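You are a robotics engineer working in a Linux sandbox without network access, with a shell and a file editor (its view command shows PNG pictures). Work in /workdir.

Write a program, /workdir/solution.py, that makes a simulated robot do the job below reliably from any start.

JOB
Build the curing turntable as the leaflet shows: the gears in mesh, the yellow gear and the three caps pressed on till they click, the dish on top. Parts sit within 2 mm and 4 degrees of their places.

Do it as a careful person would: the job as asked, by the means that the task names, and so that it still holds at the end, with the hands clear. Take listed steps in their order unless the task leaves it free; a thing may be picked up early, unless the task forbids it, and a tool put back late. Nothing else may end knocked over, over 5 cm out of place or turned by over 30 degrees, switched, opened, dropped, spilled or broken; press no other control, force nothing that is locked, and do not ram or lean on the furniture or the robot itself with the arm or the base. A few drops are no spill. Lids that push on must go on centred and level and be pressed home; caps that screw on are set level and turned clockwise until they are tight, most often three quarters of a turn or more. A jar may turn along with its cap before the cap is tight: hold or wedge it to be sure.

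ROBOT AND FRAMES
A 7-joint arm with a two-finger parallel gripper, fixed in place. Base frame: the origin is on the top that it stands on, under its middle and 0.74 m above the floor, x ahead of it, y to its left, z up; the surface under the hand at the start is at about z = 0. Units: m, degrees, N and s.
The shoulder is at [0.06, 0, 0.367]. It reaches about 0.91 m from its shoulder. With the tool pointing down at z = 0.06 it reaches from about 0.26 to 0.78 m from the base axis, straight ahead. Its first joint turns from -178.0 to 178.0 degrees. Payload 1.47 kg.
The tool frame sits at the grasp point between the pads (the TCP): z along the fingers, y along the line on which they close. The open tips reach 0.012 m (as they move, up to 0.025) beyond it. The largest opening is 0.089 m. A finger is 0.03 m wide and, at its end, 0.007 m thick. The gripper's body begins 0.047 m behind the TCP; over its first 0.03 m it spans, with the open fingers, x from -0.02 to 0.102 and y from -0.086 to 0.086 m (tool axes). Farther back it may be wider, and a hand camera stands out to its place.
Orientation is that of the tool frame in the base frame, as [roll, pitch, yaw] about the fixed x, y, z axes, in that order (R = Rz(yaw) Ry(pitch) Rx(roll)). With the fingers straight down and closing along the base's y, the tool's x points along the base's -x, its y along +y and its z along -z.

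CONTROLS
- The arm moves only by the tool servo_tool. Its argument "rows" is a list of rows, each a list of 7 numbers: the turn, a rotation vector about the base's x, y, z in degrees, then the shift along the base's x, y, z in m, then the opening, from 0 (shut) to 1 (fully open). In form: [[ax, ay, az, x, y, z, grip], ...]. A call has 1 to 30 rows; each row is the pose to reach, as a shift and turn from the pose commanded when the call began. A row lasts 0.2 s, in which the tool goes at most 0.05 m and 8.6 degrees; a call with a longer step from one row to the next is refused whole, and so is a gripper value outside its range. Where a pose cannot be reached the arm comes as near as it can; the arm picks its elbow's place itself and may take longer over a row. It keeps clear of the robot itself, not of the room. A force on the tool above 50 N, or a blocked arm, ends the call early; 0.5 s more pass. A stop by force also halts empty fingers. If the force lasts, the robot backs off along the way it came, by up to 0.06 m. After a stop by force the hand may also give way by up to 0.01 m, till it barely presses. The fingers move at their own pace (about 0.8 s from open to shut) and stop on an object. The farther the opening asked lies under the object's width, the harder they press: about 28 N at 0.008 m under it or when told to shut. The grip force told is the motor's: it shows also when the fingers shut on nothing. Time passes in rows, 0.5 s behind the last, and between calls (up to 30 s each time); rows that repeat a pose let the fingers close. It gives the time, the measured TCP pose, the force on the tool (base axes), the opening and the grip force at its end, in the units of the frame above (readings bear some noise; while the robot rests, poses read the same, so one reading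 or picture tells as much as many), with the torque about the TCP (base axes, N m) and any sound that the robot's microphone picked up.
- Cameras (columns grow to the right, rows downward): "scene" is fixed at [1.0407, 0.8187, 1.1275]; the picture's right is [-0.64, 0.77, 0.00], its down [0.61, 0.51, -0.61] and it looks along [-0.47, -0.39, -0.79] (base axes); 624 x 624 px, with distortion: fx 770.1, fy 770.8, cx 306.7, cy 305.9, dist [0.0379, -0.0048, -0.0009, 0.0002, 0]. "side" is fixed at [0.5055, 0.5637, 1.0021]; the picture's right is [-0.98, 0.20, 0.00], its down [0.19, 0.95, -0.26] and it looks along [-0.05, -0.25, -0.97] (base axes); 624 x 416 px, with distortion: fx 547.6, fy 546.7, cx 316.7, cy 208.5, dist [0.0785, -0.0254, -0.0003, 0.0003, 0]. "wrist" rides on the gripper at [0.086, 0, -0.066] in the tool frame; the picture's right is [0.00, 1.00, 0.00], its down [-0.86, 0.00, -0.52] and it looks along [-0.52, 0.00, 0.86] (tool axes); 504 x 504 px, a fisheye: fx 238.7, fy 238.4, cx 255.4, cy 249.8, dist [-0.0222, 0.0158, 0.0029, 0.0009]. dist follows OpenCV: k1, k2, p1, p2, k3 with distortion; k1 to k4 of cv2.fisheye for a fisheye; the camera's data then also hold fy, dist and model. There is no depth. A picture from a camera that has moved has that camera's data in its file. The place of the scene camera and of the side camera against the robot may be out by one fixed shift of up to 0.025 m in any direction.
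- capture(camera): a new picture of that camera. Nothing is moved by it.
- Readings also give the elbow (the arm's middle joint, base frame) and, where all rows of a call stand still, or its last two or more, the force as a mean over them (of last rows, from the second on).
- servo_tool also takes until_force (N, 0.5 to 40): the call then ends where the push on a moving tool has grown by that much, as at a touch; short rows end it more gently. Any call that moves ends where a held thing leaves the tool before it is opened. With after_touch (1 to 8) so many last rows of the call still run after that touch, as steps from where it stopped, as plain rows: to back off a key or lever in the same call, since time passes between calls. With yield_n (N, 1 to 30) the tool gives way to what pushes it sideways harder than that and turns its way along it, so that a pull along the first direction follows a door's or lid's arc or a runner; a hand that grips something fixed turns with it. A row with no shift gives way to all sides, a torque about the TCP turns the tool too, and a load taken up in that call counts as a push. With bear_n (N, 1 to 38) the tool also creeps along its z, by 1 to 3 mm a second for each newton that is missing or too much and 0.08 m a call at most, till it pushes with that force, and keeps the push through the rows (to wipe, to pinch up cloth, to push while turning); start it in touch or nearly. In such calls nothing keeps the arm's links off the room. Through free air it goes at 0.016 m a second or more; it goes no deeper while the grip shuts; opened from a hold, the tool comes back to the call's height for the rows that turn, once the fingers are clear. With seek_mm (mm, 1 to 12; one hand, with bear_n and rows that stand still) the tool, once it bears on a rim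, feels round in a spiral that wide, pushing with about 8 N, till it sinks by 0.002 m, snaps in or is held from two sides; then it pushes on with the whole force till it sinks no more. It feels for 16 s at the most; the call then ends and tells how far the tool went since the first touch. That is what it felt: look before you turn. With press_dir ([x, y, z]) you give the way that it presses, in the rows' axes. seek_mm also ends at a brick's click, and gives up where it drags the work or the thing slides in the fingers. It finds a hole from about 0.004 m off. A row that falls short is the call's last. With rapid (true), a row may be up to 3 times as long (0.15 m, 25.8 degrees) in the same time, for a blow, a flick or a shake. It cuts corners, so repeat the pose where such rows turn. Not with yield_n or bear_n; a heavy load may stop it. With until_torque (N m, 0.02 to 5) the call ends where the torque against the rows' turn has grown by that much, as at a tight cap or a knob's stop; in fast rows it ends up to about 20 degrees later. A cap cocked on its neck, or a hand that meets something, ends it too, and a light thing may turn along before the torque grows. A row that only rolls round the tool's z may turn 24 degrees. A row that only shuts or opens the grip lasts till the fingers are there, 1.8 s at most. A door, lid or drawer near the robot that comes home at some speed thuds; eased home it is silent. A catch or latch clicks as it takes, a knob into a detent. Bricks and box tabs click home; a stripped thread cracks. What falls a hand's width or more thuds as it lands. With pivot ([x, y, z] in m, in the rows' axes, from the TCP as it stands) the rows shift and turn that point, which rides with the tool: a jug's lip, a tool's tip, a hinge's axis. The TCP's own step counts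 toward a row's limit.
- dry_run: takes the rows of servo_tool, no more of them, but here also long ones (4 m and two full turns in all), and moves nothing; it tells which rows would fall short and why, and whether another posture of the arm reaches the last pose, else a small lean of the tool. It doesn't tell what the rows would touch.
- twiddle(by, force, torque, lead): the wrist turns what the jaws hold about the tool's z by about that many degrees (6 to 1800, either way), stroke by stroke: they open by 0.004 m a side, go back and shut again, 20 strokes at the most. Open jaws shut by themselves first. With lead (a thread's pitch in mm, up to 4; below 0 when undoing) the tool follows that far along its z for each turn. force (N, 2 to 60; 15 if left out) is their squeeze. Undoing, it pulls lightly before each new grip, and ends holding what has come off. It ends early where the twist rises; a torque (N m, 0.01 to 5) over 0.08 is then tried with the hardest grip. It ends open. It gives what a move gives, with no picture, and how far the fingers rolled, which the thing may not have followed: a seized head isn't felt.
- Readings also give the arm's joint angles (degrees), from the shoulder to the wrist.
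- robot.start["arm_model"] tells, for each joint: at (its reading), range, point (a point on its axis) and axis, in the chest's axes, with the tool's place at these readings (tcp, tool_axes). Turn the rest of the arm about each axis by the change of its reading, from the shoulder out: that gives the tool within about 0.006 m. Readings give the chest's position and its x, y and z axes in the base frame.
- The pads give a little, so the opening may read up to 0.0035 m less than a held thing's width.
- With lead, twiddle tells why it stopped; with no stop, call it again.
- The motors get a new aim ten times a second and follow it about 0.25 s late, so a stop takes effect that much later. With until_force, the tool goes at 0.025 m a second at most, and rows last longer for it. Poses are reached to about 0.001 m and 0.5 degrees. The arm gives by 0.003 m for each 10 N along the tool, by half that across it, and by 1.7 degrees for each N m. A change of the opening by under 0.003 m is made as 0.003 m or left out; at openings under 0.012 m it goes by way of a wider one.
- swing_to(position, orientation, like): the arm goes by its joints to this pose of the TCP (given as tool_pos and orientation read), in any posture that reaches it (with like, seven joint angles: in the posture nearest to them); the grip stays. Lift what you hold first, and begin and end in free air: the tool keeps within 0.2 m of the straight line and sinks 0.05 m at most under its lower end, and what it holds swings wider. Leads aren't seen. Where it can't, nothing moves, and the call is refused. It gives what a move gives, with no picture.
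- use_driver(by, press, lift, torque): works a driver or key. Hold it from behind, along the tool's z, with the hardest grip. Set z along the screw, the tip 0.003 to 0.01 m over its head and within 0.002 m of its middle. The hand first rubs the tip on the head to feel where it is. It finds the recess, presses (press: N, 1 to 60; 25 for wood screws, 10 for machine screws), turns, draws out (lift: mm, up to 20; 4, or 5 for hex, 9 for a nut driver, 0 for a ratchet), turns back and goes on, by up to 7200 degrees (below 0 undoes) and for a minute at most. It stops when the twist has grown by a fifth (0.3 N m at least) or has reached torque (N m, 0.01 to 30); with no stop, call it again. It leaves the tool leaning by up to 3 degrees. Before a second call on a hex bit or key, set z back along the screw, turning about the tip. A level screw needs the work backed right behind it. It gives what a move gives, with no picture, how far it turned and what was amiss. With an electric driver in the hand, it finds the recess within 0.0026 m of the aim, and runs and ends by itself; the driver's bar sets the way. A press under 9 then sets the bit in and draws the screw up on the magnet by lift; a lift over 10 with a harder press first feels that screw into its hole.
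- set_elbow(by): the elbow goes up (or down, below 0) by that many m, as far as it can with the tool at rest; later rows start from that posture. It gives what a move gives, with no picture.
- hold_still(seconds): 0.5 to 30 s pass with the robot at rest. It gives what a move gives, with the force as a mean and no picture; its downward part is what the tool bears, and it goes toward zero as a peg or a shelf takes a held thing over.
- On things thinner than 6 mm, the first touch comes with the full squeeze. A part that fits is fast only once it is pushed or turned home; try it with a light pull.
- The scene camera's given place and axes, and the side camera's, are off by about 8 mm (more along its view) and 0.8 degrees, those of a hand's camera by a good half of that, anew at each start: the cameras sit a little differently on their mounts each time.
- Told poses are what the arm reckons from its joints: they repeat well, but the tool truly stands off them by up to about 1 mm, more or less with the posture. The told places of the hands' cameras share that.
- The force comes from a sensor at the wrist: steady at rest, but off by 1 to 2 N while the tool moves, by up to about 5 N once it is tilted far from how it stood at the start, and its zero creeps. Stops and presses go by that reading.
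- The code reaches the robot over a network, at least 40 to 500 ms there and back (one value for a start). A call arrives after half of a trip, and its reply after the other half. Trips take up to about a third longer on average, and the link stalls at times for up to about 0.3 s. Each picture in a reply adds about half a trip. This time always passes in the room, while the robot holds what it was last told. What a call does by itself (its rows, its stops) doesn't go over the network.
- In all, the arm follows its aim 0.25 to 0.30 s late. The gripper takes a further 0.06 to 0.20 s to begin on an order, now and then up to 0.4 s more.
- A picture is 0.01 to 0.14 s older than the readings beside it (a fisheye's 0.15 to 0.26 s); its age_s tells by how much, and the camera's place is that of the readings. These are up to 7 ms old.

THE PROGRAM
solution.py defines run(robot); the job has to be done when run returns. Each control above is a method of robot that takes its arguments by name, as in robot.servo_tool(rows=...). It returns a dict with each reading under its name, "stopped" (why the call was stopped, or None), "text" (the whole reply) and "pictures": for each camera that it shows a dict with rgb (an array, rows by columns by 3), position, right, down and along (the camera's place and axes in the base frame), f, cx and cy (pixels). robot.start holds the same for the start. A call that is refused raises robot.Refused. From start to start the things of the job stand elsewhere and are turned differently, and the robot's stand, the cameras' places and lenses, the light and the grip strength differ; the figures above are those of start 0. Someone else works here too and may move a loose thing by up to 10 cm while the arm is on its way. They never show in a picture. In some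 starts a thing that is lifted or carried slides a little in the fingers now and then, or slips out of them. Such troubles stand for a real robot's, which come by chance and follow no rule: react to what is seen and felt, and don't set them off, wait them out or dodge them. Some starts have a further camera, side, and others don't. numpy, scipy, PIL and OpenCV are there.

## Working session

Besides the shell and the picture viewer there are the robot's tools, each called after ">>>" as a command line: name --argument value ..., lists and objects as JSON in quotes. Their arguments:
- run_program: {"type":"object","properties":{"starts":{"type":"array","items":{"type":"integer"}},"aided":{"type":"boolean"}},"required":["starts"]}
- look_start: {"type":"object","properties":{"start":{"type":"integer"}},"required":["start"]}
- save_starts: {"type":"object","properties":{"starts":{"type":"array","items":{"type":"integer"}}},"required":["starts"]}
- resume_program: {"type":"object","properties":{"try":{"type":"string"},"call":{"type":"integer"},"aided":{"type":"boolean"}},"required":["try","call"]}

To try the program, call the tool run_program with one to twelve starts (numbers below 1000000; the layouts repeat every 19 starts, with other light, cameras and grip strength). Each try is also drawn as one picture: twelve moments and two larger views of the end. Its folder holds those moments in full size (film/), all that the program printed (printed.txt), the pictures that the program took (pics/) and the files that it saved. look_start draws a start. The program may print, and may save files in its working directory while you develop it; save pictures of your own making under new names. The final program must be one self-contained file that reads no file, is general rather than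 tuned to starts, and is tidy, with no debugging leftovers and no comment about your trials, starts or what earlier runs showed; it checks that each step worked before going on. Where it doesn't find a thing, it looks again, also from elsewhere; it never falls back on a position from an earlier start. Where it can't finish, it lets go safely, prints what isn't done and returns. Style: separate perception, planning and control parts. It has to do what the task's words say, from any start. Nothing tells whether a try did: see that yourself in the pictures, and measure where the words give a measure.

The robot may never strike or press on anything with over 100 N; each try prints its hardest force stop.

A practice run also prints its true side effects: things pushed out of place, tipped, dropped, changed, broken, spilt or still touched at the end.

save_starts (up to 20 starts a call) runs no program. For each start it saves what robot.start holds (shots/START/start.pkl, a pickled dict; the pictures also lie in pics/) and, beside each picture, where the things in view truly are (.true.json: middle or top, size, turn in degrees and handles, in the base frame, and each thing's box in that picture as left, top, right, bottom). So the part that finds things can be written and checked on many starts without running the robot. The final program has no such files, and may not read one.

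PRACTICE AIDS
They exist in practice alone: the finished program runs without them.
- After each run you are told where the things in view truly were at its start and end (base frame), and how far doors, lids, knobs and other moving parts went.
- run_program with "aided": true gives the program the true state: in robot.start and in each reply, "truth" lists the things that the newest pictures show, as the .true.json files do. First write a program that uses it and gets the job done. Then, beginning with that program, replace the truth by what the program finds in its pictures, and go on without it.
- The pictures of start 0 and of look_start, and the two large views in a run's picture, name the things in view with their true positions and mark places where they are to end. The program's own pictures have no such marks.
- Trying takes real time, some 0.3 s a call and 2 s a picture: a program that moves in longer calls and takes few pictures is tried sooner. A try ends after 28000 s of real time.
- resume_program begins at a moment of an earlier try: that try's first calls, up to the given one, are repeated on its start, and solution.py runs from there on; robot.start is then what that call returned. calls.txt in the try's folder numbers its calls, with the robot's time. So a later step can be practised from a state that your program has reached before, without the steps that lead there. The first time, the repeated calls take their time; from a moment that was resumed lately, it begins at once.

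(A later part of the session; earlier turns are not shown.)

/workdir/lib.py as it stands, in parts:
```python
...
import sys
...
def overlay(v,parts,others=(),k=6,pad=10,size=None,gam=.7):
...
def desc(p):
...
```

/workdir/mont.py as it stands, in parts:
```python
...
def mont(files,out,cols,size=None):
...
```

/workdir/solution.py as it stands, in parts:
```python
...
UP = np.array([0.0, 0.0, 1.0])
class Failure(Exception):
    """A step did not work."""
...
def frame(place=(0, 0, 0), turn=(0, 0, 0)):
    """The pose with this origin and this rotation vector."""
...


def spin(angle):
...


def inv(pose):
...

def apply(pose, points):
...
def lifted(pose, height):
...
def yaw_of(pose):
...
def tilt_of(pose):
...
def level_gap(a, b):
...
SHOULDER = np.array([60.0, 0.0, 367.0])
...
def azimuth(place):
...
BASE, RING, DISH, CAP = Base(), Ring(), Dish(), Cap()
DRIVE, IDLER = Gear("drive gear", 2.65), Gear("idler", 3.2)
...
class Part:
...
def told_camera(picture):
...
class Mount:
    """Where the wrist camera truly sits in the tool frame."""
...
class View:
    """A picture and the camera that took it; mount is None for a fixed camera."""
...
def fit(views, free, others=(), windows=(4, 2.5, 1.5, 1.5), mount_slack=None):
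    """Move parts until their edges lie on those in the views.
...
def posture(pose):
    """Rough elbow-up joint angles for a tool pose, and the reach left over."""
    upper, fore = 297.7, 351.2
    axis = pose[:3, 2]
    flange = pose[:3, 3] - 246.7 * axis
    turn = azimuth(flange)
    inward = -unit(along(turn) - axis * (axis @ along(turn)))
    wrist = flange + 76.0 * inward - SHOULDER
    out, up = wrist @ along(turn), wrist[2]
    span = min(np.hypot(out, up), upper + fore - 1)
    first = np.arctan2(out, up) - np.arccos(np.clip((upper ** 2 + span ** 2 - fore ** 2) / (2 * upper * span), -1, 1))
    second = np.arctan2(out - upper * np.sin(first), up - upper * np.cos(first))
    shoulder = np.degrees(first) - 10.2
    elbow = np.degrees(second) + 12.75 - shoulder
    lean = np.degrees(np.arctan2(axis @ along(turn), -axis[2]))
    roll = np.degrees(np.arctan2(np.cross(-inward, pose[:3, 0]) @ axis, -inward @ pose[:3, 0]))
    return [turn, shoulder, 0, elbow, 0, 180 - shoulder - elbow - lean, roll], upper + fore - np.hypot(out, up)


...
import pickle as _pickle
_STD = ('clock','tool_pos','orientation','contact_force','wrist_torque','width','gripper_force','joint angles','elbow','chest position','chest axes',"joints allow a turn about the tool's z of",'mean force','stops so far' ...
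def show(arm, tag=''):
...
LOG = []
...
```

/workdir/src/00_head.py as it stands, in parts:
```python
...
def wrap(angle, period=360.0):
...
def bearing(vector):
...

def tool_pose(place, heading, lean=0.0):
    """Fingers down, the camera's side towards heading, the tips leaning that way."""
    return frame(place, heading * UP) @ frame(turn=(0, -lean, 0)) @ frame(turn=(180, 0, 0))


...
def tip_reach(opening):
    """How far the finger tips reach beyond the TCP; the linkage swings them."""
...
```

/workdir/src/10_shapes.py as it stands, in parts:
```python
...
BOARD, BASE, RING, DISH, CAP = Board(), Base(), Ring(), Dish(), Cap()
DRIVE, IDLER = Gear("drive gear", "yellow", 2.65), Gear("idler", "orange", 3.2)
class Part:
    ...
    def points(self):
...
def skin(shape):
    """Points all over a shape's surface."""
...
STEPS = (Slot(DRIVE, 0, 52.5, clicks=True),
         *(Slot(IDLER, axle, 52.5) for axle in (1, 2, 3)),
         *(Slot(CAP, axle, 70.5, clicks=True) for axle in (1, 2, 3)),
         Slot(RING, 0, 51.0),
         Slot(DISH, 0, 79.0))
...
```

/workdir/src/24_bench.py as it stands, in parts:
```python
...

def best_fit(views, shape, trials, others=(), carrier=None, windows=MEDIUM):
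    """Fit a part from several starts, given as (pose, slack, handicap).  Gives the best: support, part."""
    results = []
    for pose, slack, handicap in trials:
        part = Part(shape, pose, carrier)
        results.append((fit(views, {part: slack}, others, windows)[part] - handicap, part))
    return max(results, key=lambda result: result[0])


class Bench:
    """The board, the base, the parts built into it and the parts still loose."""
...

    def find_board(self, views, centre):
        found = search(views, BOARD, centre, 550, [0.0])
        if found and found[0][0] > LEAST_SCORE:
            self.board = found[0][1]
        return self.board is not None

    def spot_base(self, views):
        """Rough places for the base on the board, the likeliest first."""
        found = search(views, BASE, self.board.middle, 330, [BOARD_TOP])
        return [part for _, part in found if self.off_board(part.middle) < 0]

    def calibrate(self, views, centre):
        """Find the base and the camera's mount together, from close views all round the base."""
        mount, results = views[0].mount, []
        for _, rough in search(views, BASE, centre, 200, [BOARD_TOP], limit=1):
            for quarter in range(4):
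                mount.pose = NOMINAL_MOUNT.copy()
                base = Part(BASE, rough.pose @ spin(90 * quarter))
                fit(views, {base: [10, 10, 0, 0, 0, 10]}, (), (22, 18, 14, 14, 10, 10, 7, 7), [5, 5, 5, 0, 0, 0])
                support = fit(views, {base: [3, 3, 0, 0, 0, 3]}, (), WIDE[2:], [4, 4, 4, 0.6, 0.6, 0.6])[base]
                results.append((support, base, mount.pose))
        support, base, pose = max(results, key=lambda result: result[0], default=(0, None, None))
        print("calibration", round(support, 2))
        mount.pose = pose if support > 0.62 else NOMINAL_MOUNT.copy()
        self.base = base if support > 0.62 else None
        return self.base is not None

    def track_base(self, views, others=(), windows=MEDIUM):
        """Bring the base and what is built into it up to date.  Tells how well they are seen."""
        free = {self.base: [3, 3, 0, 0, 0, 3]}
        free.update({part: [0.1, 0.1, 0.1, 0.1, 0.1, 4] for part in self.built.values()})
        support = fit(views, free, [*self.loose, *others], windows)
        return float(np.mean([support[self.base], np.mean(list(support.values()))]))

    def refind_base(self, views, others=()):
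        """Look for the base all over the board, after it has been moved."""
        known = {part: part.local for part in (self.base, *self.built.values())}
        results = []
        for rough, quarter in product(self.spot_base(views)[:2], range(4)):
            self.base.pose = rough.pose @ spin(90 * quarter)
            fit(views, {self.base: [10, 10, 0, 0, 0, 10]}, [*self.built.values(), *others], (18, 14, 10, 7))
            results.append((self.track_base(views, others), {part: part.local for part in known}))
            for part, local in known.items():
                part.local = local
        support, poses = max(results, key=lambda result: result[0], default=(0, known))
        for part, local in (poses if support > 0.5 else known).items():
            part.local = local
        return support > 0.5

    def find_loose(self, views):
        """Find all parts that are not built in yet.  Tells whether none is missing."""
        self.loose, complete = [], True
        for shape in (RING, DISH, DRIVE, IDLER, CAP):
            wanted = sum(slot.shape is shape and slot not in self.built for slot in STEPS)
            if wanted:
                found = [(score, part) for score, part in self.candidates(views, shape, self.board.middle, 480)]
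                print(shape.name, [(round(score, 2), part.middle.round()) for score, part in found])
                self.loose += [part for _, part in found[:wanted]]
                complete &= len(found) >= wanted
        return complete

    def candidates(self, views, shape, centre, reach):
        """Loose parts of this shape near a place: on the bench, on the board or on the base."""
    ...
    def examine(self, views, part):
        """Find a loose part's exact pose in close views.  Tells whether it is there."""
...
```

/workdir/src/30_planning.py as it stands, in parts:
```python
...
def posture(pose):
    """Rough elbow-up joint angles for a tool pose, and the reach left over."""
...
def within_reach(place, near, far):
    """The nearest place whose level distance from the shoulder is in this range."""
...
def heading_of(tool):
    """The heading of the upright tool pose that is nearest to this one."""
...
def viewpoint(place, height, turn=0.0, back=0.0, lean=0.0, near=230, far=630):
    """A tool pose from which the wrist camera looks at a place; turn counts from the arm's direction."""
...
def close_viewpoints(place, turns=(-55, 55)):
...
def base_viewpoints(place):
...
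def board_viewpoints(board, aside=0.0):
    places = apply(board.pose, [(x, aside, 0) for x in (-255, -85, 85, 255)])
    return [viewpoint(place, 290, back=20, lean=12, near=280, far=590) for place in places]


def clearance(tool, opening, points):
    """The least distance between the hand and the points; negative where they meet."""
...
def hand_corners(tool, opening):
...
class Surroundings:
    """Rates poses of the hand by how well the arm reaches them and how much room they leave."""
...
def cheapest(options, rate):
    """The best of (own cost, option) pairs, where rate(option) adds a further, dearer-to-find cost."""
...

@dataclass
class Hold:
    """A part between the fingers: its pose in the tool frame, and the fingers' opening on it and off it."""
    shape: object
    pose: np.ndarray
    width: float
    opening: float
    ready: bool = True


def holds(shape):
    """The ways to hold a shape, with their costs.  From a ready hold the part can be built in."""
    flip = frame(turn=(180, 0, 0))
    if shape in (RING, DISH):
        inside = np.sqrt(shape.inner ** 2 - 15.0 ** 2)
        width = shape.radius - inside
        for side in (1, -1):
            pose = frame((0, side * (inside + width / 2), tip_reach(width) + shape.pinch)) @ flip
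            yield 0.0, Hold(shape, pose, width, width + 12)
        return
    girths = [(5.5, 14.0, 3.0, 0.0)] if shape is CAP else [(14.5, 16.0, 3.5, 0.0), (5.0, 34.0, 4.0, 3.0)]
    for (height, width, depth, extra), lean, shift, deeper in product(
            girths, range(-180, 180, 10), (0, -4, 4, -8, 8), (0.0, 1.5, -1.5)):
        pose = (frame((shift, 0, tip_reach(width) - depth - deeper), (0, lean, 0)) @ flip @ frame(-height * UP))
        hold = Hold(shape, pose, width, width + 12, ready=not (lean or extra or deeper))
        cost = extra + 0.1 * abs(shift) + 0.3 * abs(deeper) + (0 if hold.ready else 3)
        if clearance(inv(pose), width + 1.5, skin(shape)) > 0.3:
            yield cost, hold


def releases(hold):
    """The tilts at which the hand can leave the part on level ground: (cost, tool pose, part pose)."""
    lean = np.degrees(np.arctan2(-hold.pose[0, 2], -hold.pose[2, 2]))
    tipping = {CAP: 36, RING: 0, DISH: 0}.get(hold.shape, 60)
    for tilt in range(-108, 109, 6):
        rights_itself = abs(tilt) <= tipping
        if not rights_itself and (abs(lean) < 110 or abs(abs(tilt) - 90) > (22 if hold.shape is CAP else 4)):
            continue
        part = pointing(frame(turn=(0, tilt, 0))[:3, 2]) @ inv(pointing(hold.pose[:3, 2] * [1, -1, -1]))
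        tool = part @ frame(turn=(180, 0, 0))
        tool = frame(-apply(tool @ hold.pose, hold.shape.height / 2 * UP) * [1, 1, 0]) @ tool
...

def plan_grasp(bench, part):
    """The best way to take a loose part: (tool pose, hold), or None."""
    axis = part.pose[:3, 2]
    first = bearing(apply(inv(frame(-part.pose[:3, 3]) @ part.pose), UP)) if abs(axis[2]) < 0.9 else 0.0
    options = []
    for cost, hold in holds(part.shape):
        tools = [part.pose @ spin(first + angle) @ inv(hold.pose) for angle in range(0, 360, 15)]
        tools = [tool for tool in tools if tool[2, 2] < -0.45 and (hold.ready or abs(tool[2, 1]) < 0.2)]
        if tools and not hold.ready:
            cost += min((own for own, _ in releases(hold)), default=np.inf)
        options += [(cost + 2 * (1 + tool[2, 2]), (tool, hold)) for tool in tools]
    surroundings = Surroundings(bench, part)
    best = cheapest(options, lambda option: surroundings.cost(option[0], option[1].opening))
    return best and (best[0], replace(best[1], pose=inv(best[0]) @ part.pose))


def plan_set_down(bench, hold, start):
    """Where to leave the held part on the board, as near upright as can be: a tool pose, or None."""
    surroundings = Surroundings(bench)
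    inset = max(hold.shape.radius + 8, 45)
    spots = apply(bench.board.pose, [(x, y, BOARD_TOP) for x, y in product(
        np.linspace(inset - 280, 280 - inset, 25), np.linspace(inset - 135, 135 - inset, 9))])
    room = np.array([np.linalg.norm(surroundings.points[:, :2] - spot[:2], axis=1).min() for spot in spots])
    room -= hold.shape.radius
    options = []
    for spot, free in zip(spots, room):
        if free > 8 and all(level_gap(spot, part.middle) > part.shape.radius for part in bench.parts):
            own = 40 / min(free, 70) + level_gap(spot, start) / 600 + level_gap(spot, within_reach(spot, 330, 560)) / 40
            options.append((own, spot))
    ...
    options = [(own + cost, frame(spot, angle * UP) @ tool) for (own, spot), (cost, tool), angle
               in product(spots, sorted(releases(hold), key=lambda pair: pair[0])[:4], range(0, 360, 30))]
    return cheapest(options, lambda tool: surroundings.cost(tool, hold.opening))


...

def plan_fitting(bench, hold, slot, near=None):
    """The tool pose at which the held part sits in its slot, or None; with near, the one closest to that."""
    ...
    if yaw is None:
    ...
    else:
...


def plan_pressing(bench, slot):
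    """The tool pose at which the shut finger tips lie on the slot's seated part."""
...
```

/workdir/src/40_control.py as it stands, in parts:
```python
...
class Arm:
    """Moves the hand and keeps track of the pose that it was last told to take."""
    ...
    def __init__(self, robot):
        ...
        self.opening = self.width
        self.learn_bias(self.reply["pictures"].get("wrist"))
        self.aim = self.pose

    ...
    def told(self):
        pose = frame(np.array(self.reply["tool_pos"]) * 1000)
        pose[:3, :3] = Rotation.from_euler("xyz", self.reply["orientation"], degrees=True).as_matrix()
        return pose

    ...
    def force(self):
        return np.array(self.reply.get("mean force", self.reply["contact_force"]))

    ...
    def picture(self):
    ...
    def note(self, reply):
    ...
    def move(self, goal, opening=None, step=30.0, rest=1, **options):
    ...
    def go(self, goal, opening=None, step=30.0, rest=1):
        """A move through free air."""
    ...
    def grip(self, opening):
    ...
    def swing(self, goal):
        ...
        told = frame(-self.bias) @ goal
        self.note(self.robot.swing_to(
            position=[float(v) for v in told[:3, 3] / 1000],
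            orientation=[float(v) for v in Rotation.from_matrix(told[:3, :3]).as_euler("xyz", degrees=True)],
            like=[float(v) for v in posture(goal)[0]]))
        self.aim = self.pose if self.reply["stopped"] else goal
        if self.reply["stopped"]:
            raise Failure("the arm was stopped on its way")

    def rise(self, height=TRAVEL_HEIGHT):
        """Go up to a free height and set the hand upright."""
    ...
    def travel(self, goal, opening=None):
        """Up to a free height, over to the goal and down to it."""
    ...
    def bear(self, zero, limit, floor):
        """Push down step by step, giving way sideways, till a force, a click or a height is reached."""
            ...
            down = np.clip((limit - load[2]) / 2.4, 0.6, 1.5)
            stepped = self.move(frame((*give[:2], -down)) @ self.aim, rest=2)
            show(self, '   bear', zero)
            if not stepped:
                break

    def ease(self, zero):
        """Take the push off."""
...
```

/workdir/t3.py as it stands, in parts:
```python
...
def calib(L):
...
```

```bash
cd /workdir && python - <<'E'
import re
p='/workdir/src/24_bench.py'; s=open(p).read()
s=re.sub(r'\n *print\(.*','',s)
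s=s.replace('''                found = [(score, part) for score, part in self.candidates(views, shape, self.board.middle, 480)]
''','''                found = self.candidates(views, shape, self.board.middle, 480)
''')
s=s.replace('''    def spot_base(self''','''    def track_board(self, views):
        fit(views, {self.board: [8, 8, 0, 0, 0, 2]}, [self.base], (10, 7, 5, 3, 2, 2))

    def spot_base(self''')
open(p,'w').write(s)
p='/workdir/src/40_control.py'; s=open(p).read()
s=s.replace('''            stepped = self.move(frame((*give[:2], -down)) @ self.aim, rest=2)
            show(self, '   bear', zero)
            if not stepped:
''','''            if not self.move(frame((*give[:2], -down)) @ self.aim, rest=2):
''')
open(p,'w').write(s)
E
cat > src/50_job.py <<'E'


class Builder:
    """Carries out the leaflet's steps and checks each of them."""

    def __init__(self, robot):
        self.arm, self.mount, self.bench = Arm(robot), Mount(), Bench()
        self.scene_camera = told_camera(robot.start["pictures"]["scene"])
        self.hold = None

    def build(self):
        self.find_base()
        self.survey()
        for slot in STEPS:
            self.install(slot)

    # ---- Looking ----

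    def look(self, pose=None):
        if pose is not None:
            self.arm.travel(pose)
        return View(self.arm.picture(), self.mount, self.arm.width)

    def find_base(self):
        """Find the board from high up, then the base on it, and calibrate the camera on the base."""
        eye, sight = self.scene_camera[:3, 3], self.scene_camera[:3, 2]
        centre = within_reach(eye - sight * eye[2] / sight[2], 330, 560)
        for turns in ((-12, 12), (-25, 0, 25), (-45, -20, 20, 45)):
            places = [SHOULDER + apply(spin(turn), centre - SHOULDER) for turn in turns]
            views = [self.look(viewpoint(place, LOOKOUT_HEIGHT)) for place in places]
            if self.bench.find_board(views, centre):
                for rough in self.bench.spot_base(views)[:2]:
                    if self.bench.calibrate([self.look(pose) for pose in base_viewpoints(rough.middle)], rough.middle):
                        return
        raise Failure("the base was not found")

    def locate_base(self):
        """Look at the base anew from several sides, and from higher up if it has been moved."""
        for _ in range(2):
            views = [self.look(pose) for pose in close_viewpoints(self.bench.base.middle, (-70, 0, 70))]
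            if self.bench.track_base(views) > 0.6:
                return
            self.bench.refind_base([self.look(pose) for pose in board_viewpoints(self.bench.board)])
        raise Failure("the base was lost")

    def survey(self):
        """Find all loose parts, from more places if some are missing."""
        views = []
        for aside in (0, 90, -90):
            views += [self.look(pose) for pose in board_viewpoints(self.bench.board, aside)]
            self.bench.track_board(views)
            if self.bench.find_loose(views):
                return

    def inspect(self, part):
        views = [self.look(pose) for pose in close_viewpoints(part.middle)]
        if not self.bench.examine(views, part):
            raise Failure(f"the {part.shape.name} is not where it was seen")

    def measure_hold(self, view, slack):
        """See how the part sits in the fingers.  Gives it as a part of the scene."""
        part = Part(self.hold.shape, view.tool @ self.hold.pose)
        if fit([view], {part: slack}, self.bench.parts)[part] < 0.55 * part.shape.clear:
            raise Failure(f"the {part.shape.name} has shifted in the fingers")
        self.hold.pose = inv(view.tool) @ part.pose
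        return part

    # ---- Taking and leaving parts ----

    def fetch(self, shape):
        """Get a part into a hold from which it can be built in, setting it down in between if need be."""
        parts = [part for part in self.bench.loose if part.shape is shape]
        if not parts:
            raise Failure(f"no {shape.name} was found")
        part = min(parts, key=lambda part: level_gap(part.middle, self.bench.base.middle))
        for _ in range(4):
            self.inspect(part)
            self.take(part)
            if self.hold.ready:
                return
            part = self.set_down()
        raise Failure(f"the {shape.name} could not be set upright")

    def take(self, part):
        arm, plan = self.arm, plan_grasp(self.bench, part)
        if plan is None:
            raise Failure(f"there is no room to take the {part.shape.name}")
        tool, hold = plan
        arm.travel(tool @ frame(-25 * UP), hold.opening)
        flat = tilt_of(part.pose) < 0.1
        slack = [1.5, 1.5, 0, 0, 0, 2] if flat else [0.7, 0.7, 0.7, 1, 1, 2]
        if fit([self.look()], {part: slack}, self.bench.parts)[part] < 0.55 * part.shape.clear:
            raise Failure(f"the {part.shape.name} has been moved")
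        if not arm.move(part.pose @ inv(hold.pose), step=3, until_force=6):
            arm.move(tool @ frame(-25 * UP))
            raise Failure(f"the fingers met something beside the {part.shape.name}")
        arm.grip(0)
        if abs(arm.width - hold.width + 0.7) > 2.5:
            arm.grip(hold.opening)
            raise Failure(f"the fingers missed the {part.shape.name}")
        self.hold = hold
        self.bench.loose.remove(part)
        self.measure_hold(self.look(), [1.5, 1.5, 0.1, 0.3, 0.3, 3] if flat else [1, 1, 0.7, 1.5, 1.5, 3])
        arm.go(lifted(arm.aim, 20), step=7, rest=0)

    def set_down(self):
        """Leave the held part on a free spot of the board.  Gives it as a loose part."""
        arm, hold = self.arm, self.hold
        goal = plan_set_down(self.bench, hold, arm.aim[:3, 3])
        if goal is None:
            raise Failure(f"there is no room to set the {hold.shape.name} down")
        arm.travel(lifted(goal, 12))
        zero = arm.force
        arm.move(lifted(goal, -3), step=1, rest=0, until_force=3)
        arm.move(arm.aim)
        arm.ease(zero)
        part = Part(hold.shape, arm.pose @ hold.pose)
        self.bench.loose.append(part)
        self.release()
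        return part

    def release(self):
        self.arm.grip(self.hold.opening)
        self.hold = None
        self.arm.go(lifted(self.arm.aim, 25), step=8, rest=0)

    # ---- Building in ----

    def install(self, slot):
        self.fetch(slot.shape)
        clicks = self.arm.clicks
        self.insert(slot)
        if slot.clicks and self.arm.clicks == clicks:
            self.press(slot)
        self.verify(slot)

    def hover(self, slot):
        """Bring the held part over its slot.  Gives the tool pose at which it would be seated."""
        height = max(part.points[:, 2].max() for part in (self.bench.base, *self.bench.built.values())) + 8
        for _ in range(3):
            goal = plan_fitting(self.bench, self.hold, slot)
            if goal is None:
                raise Failure(f"there is no room to fit the {slot.shape.name}")
            above = height - slot.pose(self.bench.base)[2, 3]
            view = self.look(lifted(goal, above))
            part = self.measure_hold(view, [1, 1, 0.3, 0.5, 0.5, 3])
            if self.bench.track_base([view], [part]) > 0.45:
                goal = plan_fitting(self.bench, self.hold, slot, goal)
                self.arm.go(lifted(goal, above), rest=2)
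                return goal
            self.locate_base()
        raise Failure("the base is not seen under the hand")

    def insert(self, slot):
        arm, goal = self.arm, self.hover(slot)
        zero = arm.force
        arm.move(lifted(goal, -1), step=1.2, rest=0, until_force=4)
        arm.move(arm.aim)
        arm.bear(zero, 12 if slot.clicks else 5, goal[2, 3] - 4)
        self.gap = arm.pose[2, 3] - goal[2, 3]
        arm.ease(zero)
        self.bench.built[slot] = Part(slot.shape, slot.pose(self.bench.base), self.bench.base)
        self.bench.built[slot].pose = frame(slot.pose(self.bench.base)[:3, 3], yaw_of(arm.pose @ self.hold.pose) * UP)
        self.release()

    def press(self, slot):
        """Press the part home with the shut finger tips."""
        arm, goal = self.arm, plan_pressing(self.bench, slot)
        arm.go(lifted(arm.aim, goal[2, 3] + 20 - arm.aim[2, 3]), rest=0)
        arm.grip(0)
        arm.travel(lifted(goal, 10))
        arm.move(arm.aim)
        zero = arm.force
        arm.move(lifted(goal, -1), step=1.2, rest=0, until_force=4)
        arm.move(arm.aim)
        arm.bear(zero, 42, goal[2, 3] - 4)
        arm.go(lifted(goal, 15), step=5, rest=0)

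    def verify(self, slot):
        self.arm.go(lifted(self.arm.aim, max(0.0, 135 - self.arm.aim[2, 3])), 60)
        view, part = self.look(), self.bench.built[slot]
        self.bench.track_base([view])
        big = slot.shape in (RING, DISH)
        fit([view], {part: [2, 2, 3, 2, 2, 3] if big else [0.2, 0.2, 3, 0.5, 0.5, 3]}, self.bench.parts)


def run(robot):
    Builder(robot).build()
E
cat > src/dev.py <<'E'


# ---- development only ----
import pickle as _pickle, time as _time, traceback as _tb
np.set_printoptions(precision=2, suppress=True, linewidth=200)
_STD = ('clock','tool_pos','orientation','contact_force','wrist_torque','width','gripper_force','joint angles','elbow','chest position','chest axes',"joints allow a turn about the tool's z of",'mean force','stops so far','hardest press of base, trunk or arm so far','truth')
_OUT = open('trace.txt', 'w'); LOG = []; _DEPTH = [0]; _B = []
def T(*a): print('  ' * _DEPTH[0] + ' '.join(str(x) for x in a), file=_OUT, flush=True)
def D(x):
    if isinstance(x, Part):
        s = f"{x.shape.name}{np.round(x.middle,1)} y{yaw_of(x.pose):.1f} t{tilt_of(x.pose):.1f}"
        return s + (f" local{np.round(x.local[:3,3],2)}" if x.carrier else '')
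    if isinstance(x, Hold): return f"hold{np.round(x.pose[:3,3],2)} ax{np.round(x.pose[:3,2],3)} {'' if x.ready else 'NOT READY'}"
    if isinstance(x, Slot): return f"{x.shape.name}@{x.axle}"
    if isinstance(x, View): return f"v{x.index}"
    if isinstance(x, np.ndarray) and x.shape == (4, 4): return f"{np.round(x[:3,3],1)} h{heading_of(x):.0f} l{180-tilt_of(x):.0f}"
    if isinstance(x, (list, tuple)): return '(' + ', '.join(D(y) for y in x) + ')'
    if isinstance(x, dict): return '{' + ', '.join(D(k) + ':' + D(v) for k, v in x.items()) + '}'
    if isinstance(x, float): return f"{x:.2f}"
    if isinstance(x, np.ndarray): return str(np.round(x, 1))
    return getattr(x, 'name', None) or ('' if isinstance(x, (Bench, Builder, Arm)) else str(x))
def _wrap(owner, name, enter=True, quiet=False):
    f = owner[name] if isinstance(owner, dict) else getattr(owner, name)
    def g(*a, **k):
        if enter: T('>', name, *[D(x) for x in a])
        _DEPTH[0] += 1; old = _Q[0]; _Q[0] = old or quiet
        try: r = f(*a, **k)
        except BaseException as e: T('!', name, repr(e)); raise
        finally: _DEPTH[0] -= 1; _Q[0] = old
        if r is not None and not _Q[0]: T('<', name, *([] if enter or name != 'fit' else [D(a[0])]), D(r))
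        return r
    if isinstance(owner, dict): owner[name] = g
    else: setattr(owner, name, g)
_Q = [False]
for _n in dir(Builder):
    if not _n.startswith('_') and _n not in ('look', 'build'): _wrap(Builder, _n)
for _n in ('calibrate', 'refind_base', 'candidates', 'spot_base', 'find_board'): _wrap(Bench, _n, False, True)
for _n in ('track_base', 'examine'): _wrap(Bench, _n, False)
for _n in ('fit', 'plan_grasp', 'plan_set_down', 'plan_fitting', 'plan_pressing'): _wrap(globals(), _n, False)
_wrap(globals(), 'best_fit', False, True)
_note, _pic, _vinit, _binit = Arm.note, Arm.picture, View.__init__, Builder.__init__
_N = [0]
def _note2(arm, r):
    _note(arm, r); _N[0] += 1
    extra = [x[:110] for x in r['text'].split('\n') if x.split(':')[0] not in _STD and not x.startswith((' ', '{', '['))]
    if extra or arm.pose[2, 3] < 140:
        T(f"#{_N[0]} {r['clock']}", np.round(arm.pose[:3, 3], 1), 'F', np.round(arm.force, 1), 'T', r['wrist_torque'], f"w{arm.width:.1f}", *extra)
def _pic2(arm):
    p = _pic(arm); _N[0] += 1
    b = _B[-1]
    LOG.append(dict(pic=p, width=arm.width, call=_N[0], mount=b.mount.pose.copy(), hold=b.hold and (b.hold.shape.name, b.hold.pose.copy()),
                    parts=[(q.shape.name, q.pose.copy()) for q in b.bench.parts if q], board=b.bench.board and b.bench.board.pose.copy(), truth=arm.reply.get('truth')))
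    return p
def _vinit2(v, *a, **k): _vinit(v, *a, **k); v.index = len(LOG) - 1
def _binit2(b, r): _B.append(b); _binit(b, r)
Arm.note, Arm.picture, View.__init__, Builder.__init__ = _note2, _pic2, _vinit2, _binit2
_run = run
def run(robot):
    t0 = _time.process_time()
    try: _run(robot)
    except Exception: _tb.print_exc(limit=-2)
    finally:
        _pickle.dump(LOG, open('log.pkl', 'wb')); print('pictures', len(LOG), 'calls', _N[0], 'cpu', round(_time.process_time() - t0))
E
cat > mk.sh <<'E'
#!/bin/bash
cd /workdir; cat src/[0-9]*.py src/dev.py "$@" > solution.py; python -m py_compile solution.py && python -m pyflakes solution.py 2>/dev/null | head
E
chmod +x mk.sh; ./mk.sh
cat > t5.py <<'E'
from lib import *
from t3 import calib
L=pickle.load(open(f'runs/006_start3/log.pkl','rb')); m,base=calib(L)
V=[View(e['pic'],m,88.7) for e in L if e['tag'] in('lookout','over')]
B=Bench(); B.base=base; print(B.find_board(V,base.middle)); B.track_board(V); print(desc(B.board)); print(B.find_loose(V))
for p in B.loose:
    t0=time.time(); p.pose[2,3]=8; r=plan_grasp(B,p); print(desc(p),r and (r[0][:3,3],round(heading_of(r[0])-azimuth(p.middle)),round(180-tilt_of(r[0])),r[1].pose[:3,3],r[1].ready),round(time.time()-t0,1))
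    t0=time.time(); g=plan_set_down(B,r[1],p.middle); print('    ',g[:3,3],round(180-tilt_of(g)),(g@r[1].pose)[:3,2:].T,round(time.time()-t0,1))
for sh,pose in ((CAP,frame((700,-450,0))),(CAP,frame(B.loose[-1].middle+[0,0,1.5],(90,0,0))@frame(-5.5*UP)),(CAP,frame(B.loose[-1].middle,(180,0,0))@frame(-5.5*UP)),(IDLER,frame(B.loose[-1].middle+[0,0,3.5],(180,0,0))@frame(-9*UP))):
    p=Part(sh,pose); B.loose[-1]=p; t0=time.time(); r=plan_grasp(B,p); print(desc(p),r and (r[0][:3,3],round(heading_of(r[0])-azimuth(p.middle)),round(180-tilt_of(r[0])),r[1].pose[:3,2:].T,r[1].ready),round(time.time()-t0,1))
    if r: t0=time.time(); g=plan_set_down(B,r[1],p.middle); print('    ',g[:3,3],round(heading_of(g)-azimuth(g[:3,3])),round(180-tilt_of(g)),(g@r[1].pose)[:3,2:].T,round(time.time()-t0,1))
E
python t5.py
```

```text
True
board [ 249.72 -412.44    4.  ] yaw 90.8 tilt 0.0
True
ring [ 213.72 -588.44   24.5 ] yaw 0.0 tilt 0.0 (array([ 163.39, -588.44,   46.74]), -15, 0, array([  0.  , -50.32,  38.74]), True) 0.3Traceback (most recent call last):
  File "/workdir/t5.py", line 8, in <module>
    t0=time.time(); g=plan_set_down(B,r[1],p.middle); print('    ',g[:3,3],round(180-tilt_of(g)),(g@r[1].pose)[:3,2:].T,round(time.time()-t0,1))
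                                                                   ~^^^^^^
TypeError: 'NoneType' object is not subscriptable
```

```bash
cd /workdir && cat > t5.py <<'E'
from lib import *
from t3 import calib
L=pickle.load(open(f'runs/006_start3/log.pkl','rb')); m,base=calib(L)
V=[View(e['pic'],m,88.7) for e in L if e['tag'] in('lookout','over')]
B=Bench(); B.base=base; print(B.find_board(V,base.middle)); B.track_board(V); print(desc(B.board)); print(B.find_loose(V))
A=list(B.loose)
for p in A: p.pose[2,3]=8
c=A[-3].middle
for p in A+[Part(sh,pose) for sh,pose in ((CAP,frame((330,-750,0))),(CAP,frame(c+[0,0,1.5],(90,0,0))@frame(-5.5*UP)),(CAP,frame(c,(180,0,0))@frame(-5.5*UP)),(IDLER,frame(c+[0,0,3.5],(180,0,0))@frame(-9*UP)))]:
    if p not in A: B.loose=A[:-3]+A[-2:]+[p]
    t0=time.time(); r=plan_grasp(B,p); print(desc(p),r and (r[0][:3,3],round(wrap(heading_of(r[0])-azimuth(p.middle))),round(180-tilt_of(r[0])),r[1].pose[:3,2:].T.ravel(),r[1].ready),round(time.time()-t0,1))
    if r and (p not in A or p.shape is RING):
        B.loose=[q for q in B.loose if q is not p]
        t0=time.time(); g=plan_set_down(B,r[1],p.middle); print('    ',g is not None and (g[:3,3],round(wrap(heading_of(g)-azimuth(g[:3,3]))),round(180-tilt_of(g)),(g@r[1].pose)[:3,2:].T.ravel()),round(time.time()-t0,1)); B.loose=list(A)
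E
python t5.py
```

```text
True
board [ 249.72 -412.44    4.  ] yaw 90.8 tilt 0.0
True
ring [ 213.72 -588.44   24.5 ] yaw 0.0 tilt 0.0 (array([ 163.39, -588.44,   46.74]), -15, 0, array([  0.  ,  -0.  ,  -1.  ,   0.  , -50.32,  38.74]), True) 0.3
     (array([ 178.67, -609.06,   47.03]), 79, 0, array([   0.  ,    0.  ,    1.  ,  178.67, -558.74,    8.29])) 0.4
dish [ 205.72 -236.44   19.5 ] yaw 0.0 tilt 0.0 (array([ 219.83, -183.76,   44.63]), 43, 0, array([ 0.  , -0.  , -1.  ,  0.  , 54.54, 36.63]), True) 0.2
drive gear [ 334.72 -519.94   17.  ] yaw 0.0 tilt 0.0 (array([ 334.72, -519.94,   43.99]), -28, 0, array([ 0.  , -0.  , -1.  ,  0.  ,  0.  , 35.99]), True) 2.5
idler [ 422.22 -139.94   17.  ] yaw 0.0 tilt 0.0 (array([ 422.22, -139.94,   43.99]), -84, 0, array([-0.  , -0.  , -1.  , -0.  ,  0.  , 35.99]), True) 2.8
idler [ 304.72 -257.44   17.  ] yaw 0.0 tilt 0.0 (array([ 304.72, -257.44,   43.99]), 46, 0, array([ 0.  , -0.  , -1.  ,  0.  ,  0.  , 35.99]), True) 2.5
idler [ 389.72 -339.94   17.  ] yaw 0.0 tilt 0.0 (array([ 389.72, -339.94,   43.99]), -44, 0, array([ 0.  , -0.  , -1.  ,  0.  ,  0.  , 35.99]), True) 3.2
cap [ 337.22 -617.44   13.5 ] yaw 0.0 tilt 0.0 (array([ 337.22, -617.44,   35.46]), -24, 0, array([ 0.  , -0.  , -1.  ,  0.  ,  0.  , 27.46]), True) 1.3
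cap [ 404.72 -477.44   13.5 ] yaw 0.0 tilt 0.0 (array([ 404.72, -477.44,   35.46]), -51, 0, array([-0.  , -0.  , -1.  ,  0.  ,  0.  , 27.46]), True) 1.8
cap [ 149.72 -664.94   13.5 ] yaw 0.0 tilt 0.0 (array([ 149.72, -664.94,   35.46]), 97, 0, array([-0.  , -0.  , -1.  , -0.  ,  0.  , 27.46]), True) 1.4
cap [ 330.  -750.     5.5] yaw 0.0 tilt 0.0 None 1.5
cap [ 337.22 -617.44   15.  ] yaw 0.0 tilt 90.0 (array([ 337.22, -625.44,   38.46]), -24, 0, array([  1.  ,  -0.  ,  -0.  , -13.5 ,   0.  ,  23.46]), False) 1.8
     (array([ 324.18, -183.39,   36.71]), 65, 54, array([   0.51,    0.29,    0.81,  333.75, -177.86,   11.99])) 1.6
cap [ 337.22 -617.44   13.5 ] yaw 0.0 tilt 180.0 None 1.6
idler [ 337.22 -617.44   17.  ] yaw 0.0 tilt 180.0 (array([ 330.47, -619.24,   40.18]), -99, 20, array([ 0.34, -0.  ,  0.94, -1.71,  0.  , 15.72]), False) 3.1
     False 0.1
```

```bash
cd /workdir && python - <<'E'
p='/workdir/src/30_planning.py'; s=open(p).read()
a=s.index('@dataclass\nclass Hold:'); b=s.index('def plan_set_down')
s=s[:a]+'''@dataclass
class Hold:
    """A part between the fingers: its pose in the tool frame, and the fingers' opening on it and off it."""
    shape: object
    pose: np.ndarray
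    width: float
    opening: float
    ready: bool = True
    inverted: bool = False


@cache
def holds(shape):
    """The ways to hold a shape, with their costs.  From a ready hold the part can be built in."""
    if shape in (RING, DISH):
        inside = np.sqrt(shape.inner ** 2 - 15.0 ** 2)
        width = shape.radius - inside
        places = [(0, side * (inside + width / 2), tip_reach(width) + shape.pinch) for side in (1, -1)]
        return [(0.0, Hold(shape, frame(place) @ FLIP, width, width + 12)) for place in places]
    girths = [(5.5, 14.0, 3.0, 0.0)] if shape is CAP else [(14.5, 16.0, 3.5, 0.0), (5.0, 34.0, 4.0, 3.0)]
    found = []
    for (height, width, depth, extra), lean, shift, deeper in product(
            girths, range(-180, 180, 5 if shape is CAP else 10), (0, -4, 4, -8, 8, -11, 11), (0.0, 1.5, -1.0)):
        pose = frame((shift, 0, tip_reach(width) - depth - deeper), (0, lean, 0)) @ FLIP @ frame(-height * UP)
        ready = not (lean or extra or deeper) and abs(shift) <= 8
        if shape is CAP or clearance(inv(pose), width + 1.5, skin(shape)) > 0.3:
            found.append((extra + 0.1 * abs(shift) + 0.3 * abs(deeper) + (0 if ready else 3),
                          Hold(shape, pose, width, width + 12, ready)))
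    return found


def releases(hold, gap=1.2):
    """Tool poses, with their costs, from which the part falls upright on level ground, or at least on its side."""
    rights_itself, lies_down = {CAP: (36, 120), RING: (1, 0), DISH: (1, 0)}.get(hold.shape, (66, 94))
    level = np.degrees(np.arctan2(-hold.pose[0, 2], -hold.pose[2, 2]))
    points = apply(hold.pose, skin(hold.shape))
    corners = hand_corners(np.eye(4), hold.opening)
    found = []
    for tilt in range(-120, 121, 4):
        lean = wrap(level + tilt)
        if abs(lean) < 68 and abs(tilt) <= (lies_down if hold.inverted else rights_itself):
            tool = frame(turn=(0, lean, 0)) @ FLIP
            middle = apply(tool @ hold.pose, hold.shape.height / 2 * UP)
            tool = frame((-middle[0], -middle[1], 0.3 - (points @ tool[2, :3]).min())) @ tool
            if apply(tool, corners)[:, 2].min() > gap:
                found.append((0.03 * abs(tilt) + 0.02 * abs(lean), tool))
    return sorted(found, key=lambda pair: pair[0])


def plan_grasp(bench, part):
    """The best way to take a loose part: (tool pose, hold), or None."""
    first = bearing(part.pose[2, :3]) if tilt_of(part.pose) > 8 else 0.0
    options = []
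    for cost, hold in holds(part.shape):
        hold = replace(hold, inverted=tilt_of(part.pose) > 115)
        if abs(tilt_of(FLIP @ hold.pose) - tilt_of(part.pose)) < 62:
            tools = [part.pose @ spin(first + angle) @ inv(hold.pose) for angle in range(0, 360, 15)]
            options += [(cost + 2 * (1 + tool[2, 2]), (tool, hold)) for tool in tools
                        if tool[2, 2] < -0.5 and (hold.ready or abs(tool[2, 1]) < 0.3)]
    surroundings = Surroundings(bench, part)

    def rate(option):
        tool, hold = option
        cost = surroundings.cost(tool, hold.opening)
        if np.isfinite(cost) and not hold.ready:
            cost += min((own for own, _ in releases(hold, 1.5)), default=np.inf)
        return cost

    best = cheapest(options, rate)
    return best and (best[0], replace(best[1], pose=inv(best[0]) @ part.pose))


'''+s[b:]
s=s.replace("sorted(releases(hold), key=lambda pair: pair[0])[:4]","releases(hold)[:4]")
open(p,'w').write(s)
p='/workdir/src/00_head.py'; s=open(p).read()
s=s.replace('''def tool_pose(''','''FLIP = frame(turn=(180, 0, 0))


def tool_pose(''').replace("@ frame(turn=(0, -lean, 0)) @ frame(turn=(180, 0, 0))","@ frame(turn=(0, -lean, 0)) @ FLIP")
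open(p,'w').write(s)
E
python t5.py | tail -8
```

```text
cap [ 330.  -750.     5.5] yaw 0.0 tilt 0.0 (array([ 328.92, -745.98,   30.62]), -5, 35, array([  0.57,  -0.  ,  -0.82, -14.15,  -0.  ,  27.47]), False) 1.7
     (array([ 332.95, -178.33,   38.91]), 63, 35, array([  -0.  ,    0.  ,    1.  ,  336.55, -176.25,    8.29])) 2.3
cap [ 337.22 -617.44   15.  ] yaw 0.0 tilt 90.0 (array([ 337.22, -625.44,   37.96]), -24, 0, array([  1.  ,  -0.  ,  -0.  , -13.5 ,   0.  ,  22.96]), False) 1.4
     (array([ 324.53, -183.19,   36.41]), 65, 54, array([   0.51,    0.29,    0.81,  333.75, -177.86,   11.99])) 0.9
cap [ 337.22 -617.44   13.5 ] yaw 0.0 tilt 180.0 (array([ 327.58, -620.02,   35.68]), -99, 5, array([ 0.09, -0.  ,  1.  , -8.48,  0.  , 17.48]), False) 9.8
     (array([ 324.23, -183.36,   36.67]), 65, 55, array([   0.75,    0.43,   -0.5 ,  332.42, -178.63,   19.69])) 2.4
idler [ 337.22 -617.44   17.  ] yaw 0.0 tilt 180.0 (array([ 325.9 , -610.9 ,   37.19]), 36, 50, array([-0.77, -0.  ,  0.64, -0.17,  0.  , 17.2 ]), False) 14.5
     (array([ 338.39, -293.6 ,   38.55]), 137, 38, array([  -0.  ,   -1.  ,   -0.03,  338.39, -304.32,   25.1 ])) 1.0
```

```bash
cd /workdir && ./mk.sh
```

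```text
(no output)
```

>>> run_program --starts '[12]' --aided true

```text
start 12: the program ran to its end; ended at 43 s after 30 calls; force stops 0; side effects: none; picture: runs/007_start12/film.png
truly, at the start (base frame, m): turntable base middle [0.25, -0.31, 0.047], turned 90.0 degrees; orange idler gear middle [0.393, -0.225, 0.017], turned -41.0 degrees; orange idler gear middle [0.319, 0.002, 0.009], turned -50.0 degrees; orange idler gear middle [0.355, -0.134, 0.017], turned 151.0 degrees; blue ring gear middle [0.23, -0.485, 0.025], turned 90.0 degrees; white drip dish middle [0.23, -0.135, 0.02], turned 90.0 degrees; yellow drive gear middle [0.345, -0.371, 0.017], turned -98.0 degrees; white axle cap middle [0.381, -0.282, 0.014], turned -78.0 degrees; white axle cap middle [0.355, -0.516, 0.014], turned 90.0 degrees; white axle cap middle [0.355, -0.562, 0.014], turned 90.0 degrees; turntable leaflet middle [0.011, -0.427, 0.133], turned 90.0 degrees; turntable kit board middle [0.27, -0.31, 0.004], turned 90.0 degrees; sanding block middle [0.19, -0.85, 0.125], turned 90.0 degrees
truly, at the end (base frame, m): turntable base middle [0.25, -0.31, 0.047], turned 90.0 degrees; orange idler gear middle [0.393, -0.225, 0.017], turned -41.0 degrees; orange idler gear middle [0.319, 0.002, 0.009], turned -50.0 degrees; orange idler gear middle [0.355, -0.134, 0.017], turned 151.0 degrees; blue ring gear middle [0.23, -0.485, 0.025], turned 90.0 degrees; white drip dish middle [0.23, -0.135, 0.02], turned 90.0 degrees; yellow drive gear middle [0.345, -0.371, 0.017], turned -98.0 degrees; white axle cap middle [0.381, -0.282, 0.014], turned -78.0 degrees; white axle cap middle [0.355, -0.516, 0.014], turned 90.0 degrees; white axle cap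 middle [0.355, -0.562, 0.014], turned 90.0 degrees; turntable kit board middle [0.27, -0.31, 0.004], turned 90.0 degrees; turntable leaflet middle [0.011, -0.427, 0.133], turned 90.0 degrees
Traceback (most recent call last):
Refused: it found no way there; nothing moved
pictures 9 calls 29 cpu 5
```

```bash
cd /workdir && cat runs/007_start12/trace.txt | cut -c1-250; tail -4 runs/007_start12/calls.txt | cut -c1-400
```

```text
> find_base 
  < find_board True
  < spot_base (base[ 253.2 -307.1   46.5] y0.0 t0.0, base[ 245.2 -463.1   46.5] y0.0 t0.0)
  < calibrate True
> survey 
  ! survey Refused('it found no way there; nothing moved')
26 39.1 s capture
27 41.0 s swing_to
28 42.1 s servo_tool
29 42.3 s capture
```

```bash
cd /workdir && cat > t6.py <<'E'
from lib import *
L=pickle.load(open('runs/007_start12/log.pkl','rb'))
b=Part(BOARD,L[-1]['board']); print(desc(b))
for p in board_viewpoints(b): print(p[:3,3],np.array(posture(p)[0]),posture(p)[1])
for e in L[-3:]: print(View(e['pic'],Mount()).tool[:3,3])
E
python t6.py; cat runs/007_start12/calls.txt | tail -14; ls runs/007_start12
```

```text
board [ 267.15 -313.11    4.  ] yaw 90.0 tilt 0.0
[ 260.3  -549.32  290.  ] [-69.97  15.47   0.   107.23   0.    45.3    0.  ] 166.40665973701124
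[ 257.92 -380.37  290.  ] [-62.51 -13.08   0.   140.9    0.    40.18   0.  ] 311.3279124244759
[ 253.71 -213.31  290.  ] [-47.76 -46.6    0.   164.39   0.    50.22   0.  ] 428.7594014022827
[329.59 -75.63 290.  ] [-15.67 -49.07   0.   165.54   0.    51.53   0.  ] 434.69373815241795
[ 238.1  -327.31  145.28]
[ 260.67 -549.36  290.01]
[ 257.96 -380.44  290.1 ]
16 22.1 s capture
17 24.1 s swing_to
18 25.2 s servo_tool
19 25.4 s capture
20 27.8 s swing_to
21 28.9 s servo_tool
22 29.2 s capture
23 34.6 s servo_tool
24 37.8 s swing_to
25 38.9 s servo_tool
26 39.1 s capture
27 41.0 s swing_to
28 42.1 s servo_tool
29 42.3 s capture
calls.txt
film
film.png
log.pkl
pics
printed.txt
solution.py
trace.txt
```

```bash
cd /workdir && python - <<'E'
p='/workdir/src/30_planning.py'; s=open(p).read()
s=s.replace('''    return [viewpoint(place, 290, back=20, lean=12, near=280, far=590) for place in places]''','''    return [viewpoint(place, 280, back=20, lean=np.interp(level_gap(place, SHOULDER), (450, 650), (0, 12)),
                      near=335, far=590) for place in places]''')
open(p,'w').write(s)
p='/workdir/src/40_control.py'; s=open(p).read()
s=s.replace('''        self.note(self.robot.swing_to(
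            position=[float(v) for v in told[:3, 3] / 1000],
            orientation=[float(v) for v in Rotation.from_matrix(told[:3, :3]).as_euler("xyz", degrees=True)],
            like=[float(v) for v in posture(goal)[0]]))
''','''        try:
            self.note(self.robot.swing_to(
                position=[float(v) for v in told[:3, 3] / 1000],
                orientation=[float(v) for v in Rotation.from_matrix(told[:3, :3]).as_euler("xyz", degrees=True)],
                like=[float(v) for v in posture(goal)[0]]))
        except self.robot.Refused:
            self.go(goal, rest=0)
            return
''')
open(p,'w').write(s)
p='/workdir/src/dev.py'; s=open(p).read()
s=s.replace("def _binit2(b, r): _B.append(b); _binit(b, r)","""def _binit2(b, r):
    _B.append(b); _binit(b, r); sw = r.swing_to
    def sw2(**k):
        try: return sw(**k)
        except r.Refused as e: T('REFUSED', e, k); print('swing refused', np.round(k['like'])); raise
    try: r.swing_to = sw2
    except Exception: pass""")
open(p,'w').write(s)
E
./mk.sh
```

```text
(no output)
```

>>> run_program --starts '[12]' --aided true

```text
start 12: the program ran to its end; ended at 71 s after 47 calls; force stops 0; side effects: turntable sun is still touched; picture: runs/008_start12/film.png
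truly, at the start (base frame, m): turntable base middle [0.25, -0.31, 0.047], turned 90.0 degrees; orange idler gear middle [0.393, -0.225, 0.017], turned -41.0 degrees; orange idler gear middle [0.319, 0.002, 0.009], turned -50.0 degrees; orange idler gear middle [0.355, -0.134, 0.017], turned 151.0 degrees; blue ring gear middle [0.23, -0.485, 0.025], turned 90.0 degrees; white drip dish middle [0.23, -0.135, 0.02], turned 90.0 degrees; yellow drive gear middle [0.345, -0.371, 0.017], turned -98.0 degrees; white axle cap middle [0.381, -0.282, 0.014], turned -78.0 degrees; white axle cap middle [0.355, -0.516, 0.014], turned 90.0 degrees; white axle cap middle [0.355, -0.562, 0.014], turned 90.0 degrees; turntable leaflet middle [0.011, -0.427, 0.133], turned 90.0 degrees; turntable kit board middle [0.27, -0.31, 0.004], turned 90.0 degrees; sanding block middle [0.19, -0.85, 0.125], turned 90.0 degrees
truly, at the end (base frame, m): turntable base middle [0.25, -0.31, 0.047], turned 90.0 degrees; orange idler gear middle [0.393, -0.225, 0.017], turned -41.0 degrees; orange idler gear middle [0.319, 0.002, 0.009], turned -50.0 degrees; orange idler gear middle [0.355, -0.134, 0.017], turned 151.0 degrees; blue ring gear middle [0.23, -0.485, 0.025], turned 90.0 degrees; white drip dish middle [0.23, -0.135, 0.02], turned 90.0 degrees; yellow drive gear middle [0.345, -0.371, 0.017], turned -98.0 degrees; white axle cap middle [0.381, -0.282, 0.014], turned -78.0 degrees; white axle cap middle [0.355, -0.516, 0.014], turned 90.0 degrees; white axle cap middle [0.355, -0.562, 0.014], turned 90.0 degrees; turntable kit board middle [0.27, -0.31, 0.004], turned 90.0 degrees; turntable leaflet middle [0.011, -0.427, 0.133], turned 90.0 degrees
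Traceback (most recent call last):
  File "solution.py", line 1430, in g
    try: r = f(*a, **k)
             ~^^^^^^^^^
  File "solution.py", line 1279, in measure_hold
    raise Failure(f"the {part.shape.name} has shifted in the fingers")
<run_path>.Failure: the drive gear has shifted in the fingers
pictures 15 calls 47 cpu 12
```

```bash
cd /workdir && cat runs/008_start12/trace.txt | cut -c1-250; cat > rp.py <<'E'
from lib import *
SH={s.name:s for s in (BASE,RING,DISH,CAP,DRIVE,IDLER)}
def load(run):
    return pickle.load(open(glob.glob(f'/workdir/runs/{run}*')[0]+'/log.pkl','rb'))
def view(L,i,last=True):
    m=Mount(); m.pose=L[-1 if last else i]['mount']; return View(L[i]['pic'],m,L[i]['width'])
def parts(L,i):
    P=[Part(SH[n],p) for n,p in L[i]['parts']]
    return P,(Part(SH[L[i]['hold'][0]],view(L,i).tool@L[i]['hold'][1]) if L[i]['hold'] else None)
def trueparts(L,i):
    return [(t['name'],np.array(t['centre'])*1000,t['yaw'],t['tilt']) for t in L[i]['truth'] or []]
if __name__=='__main__':
    L=load(sys.argv[1]); o=[]
    for a in sys.argv[2:]:
        i=int(a.rstrip('f')); v=view(L,i); P,h=parts(L,i)
        if a.endswith('f'): o.append(np.ascontiguousarray(v.rgb[...,::-1]).astype(np.uint8)); continue
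        near=[h] if h else [min(P,key=lambda p:np.linalg.norm(p.middle[:2]-v.tool[:2,3]))]
        o.append(overlay(v,near,P,size=500,pad=25))
    mont(o,'m1.png',min(len(o),3),(504,504))
E
python rp.py 008 13 14 14f
```

```text
> find_base 
  < find_board True
  < spot_base (base[ 253.2 -307.1   46.5] y0.0 t0.0, base[ 245.2 -463.1   46.5] y0.0 t0.0)
  < calibrate True
> survey 
  < fit (v7, v8, v9, v10) {board[ 270.6 -310.4    4. ] y90.0 t0.0:0.79}
  < candidates ((0.92, ring[ 230.6 -486.4   24.5] y0.0 t0.0))
  < candidates ((0.57, dish[ 230.6 -134.4   19.5] y0.0 t0.0))
  < candidates ((0.72, drive gear[ 345.6 -370.4    9. ] y0.0 t0.0))
  < candidates ((0.99, idler[ 395.6 -222.9    9. ] y0.0 t0.0), (0.97, idler[ 355.6 -135.4   17. ] y0.0 t0.0), (0.96, idler[320.6  -0.4   9. ] y0.0 t0.0))
  < candidates ((0.78, cap[ 380.6 -280.4   13.5] y0.0 t0.0), (0.70, cap[ 355.6 -562.9   13.5] y0.0 t0.0), (0.65, cap[ 355.6 -517.9   13.5] y0.0 t0.0))
> install  drive gear@0
  > fetch  drive gear
    > inspect  drive gear[ 345.6 -370.4    9. ] y0.0 t0.0
        < candidates ((0.86, drive gear[ 343.3 -370.2    9. ] y0.0 t0.0))
        < best_fit (0.81, drive gear[ 344.7 -370.7   16.8] y21.5 t0.9)
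        < fit (v11, v12) {drive gear[ 344.7 -370.7   17. ] y21.5 t0.0:0.81}
      < examine True
    > take  drive gear[ 344.7 -370.7   17. ] y21.5 t0.0
      < plan_grasp ([ 344.7 -370.7   44. ] h-8 l0, hold[ 0.   -0.   35.99] ax[ 0. -0. -1.] )
      #43 66.1 [ 344.5 -370.3   69.4] F [0.1 0.1 0.1] T [-0.03, 0.01, 0.0] w27.9
      < fit (v13) {drive gear[ 344.1 -370.5   17. ] y22.5 t0.0:0.63}
      #45 69.2 [ 343.9 -370.6   44.3] F [ 0.1  0.  -0.3] T [-0.01, 0.01, 0.0] w27.9
      #46 70.9 [ 343.8 -370.6   44.3] F [-0.   0.1 -0.1] T [-0.03, 0.01, -0.01] w16.0
      > measure_hold  v14 (1.50, 1.50, 0.10, 0.30, 0.30, 3)
        < fit (v14) {drive gear[ 344.1 -371.    17.3] y22.3 t0.1:0.29}
        ! measure_hold Failure('the drive gear has shifted in the fingers')
      ! take Failure('the drive gear has shifted in the fingers')
    ! fetch Failure('the drive gear has shifted in the fingers')
  ! install Failure('the drive gear has shifted in the fingers')
```

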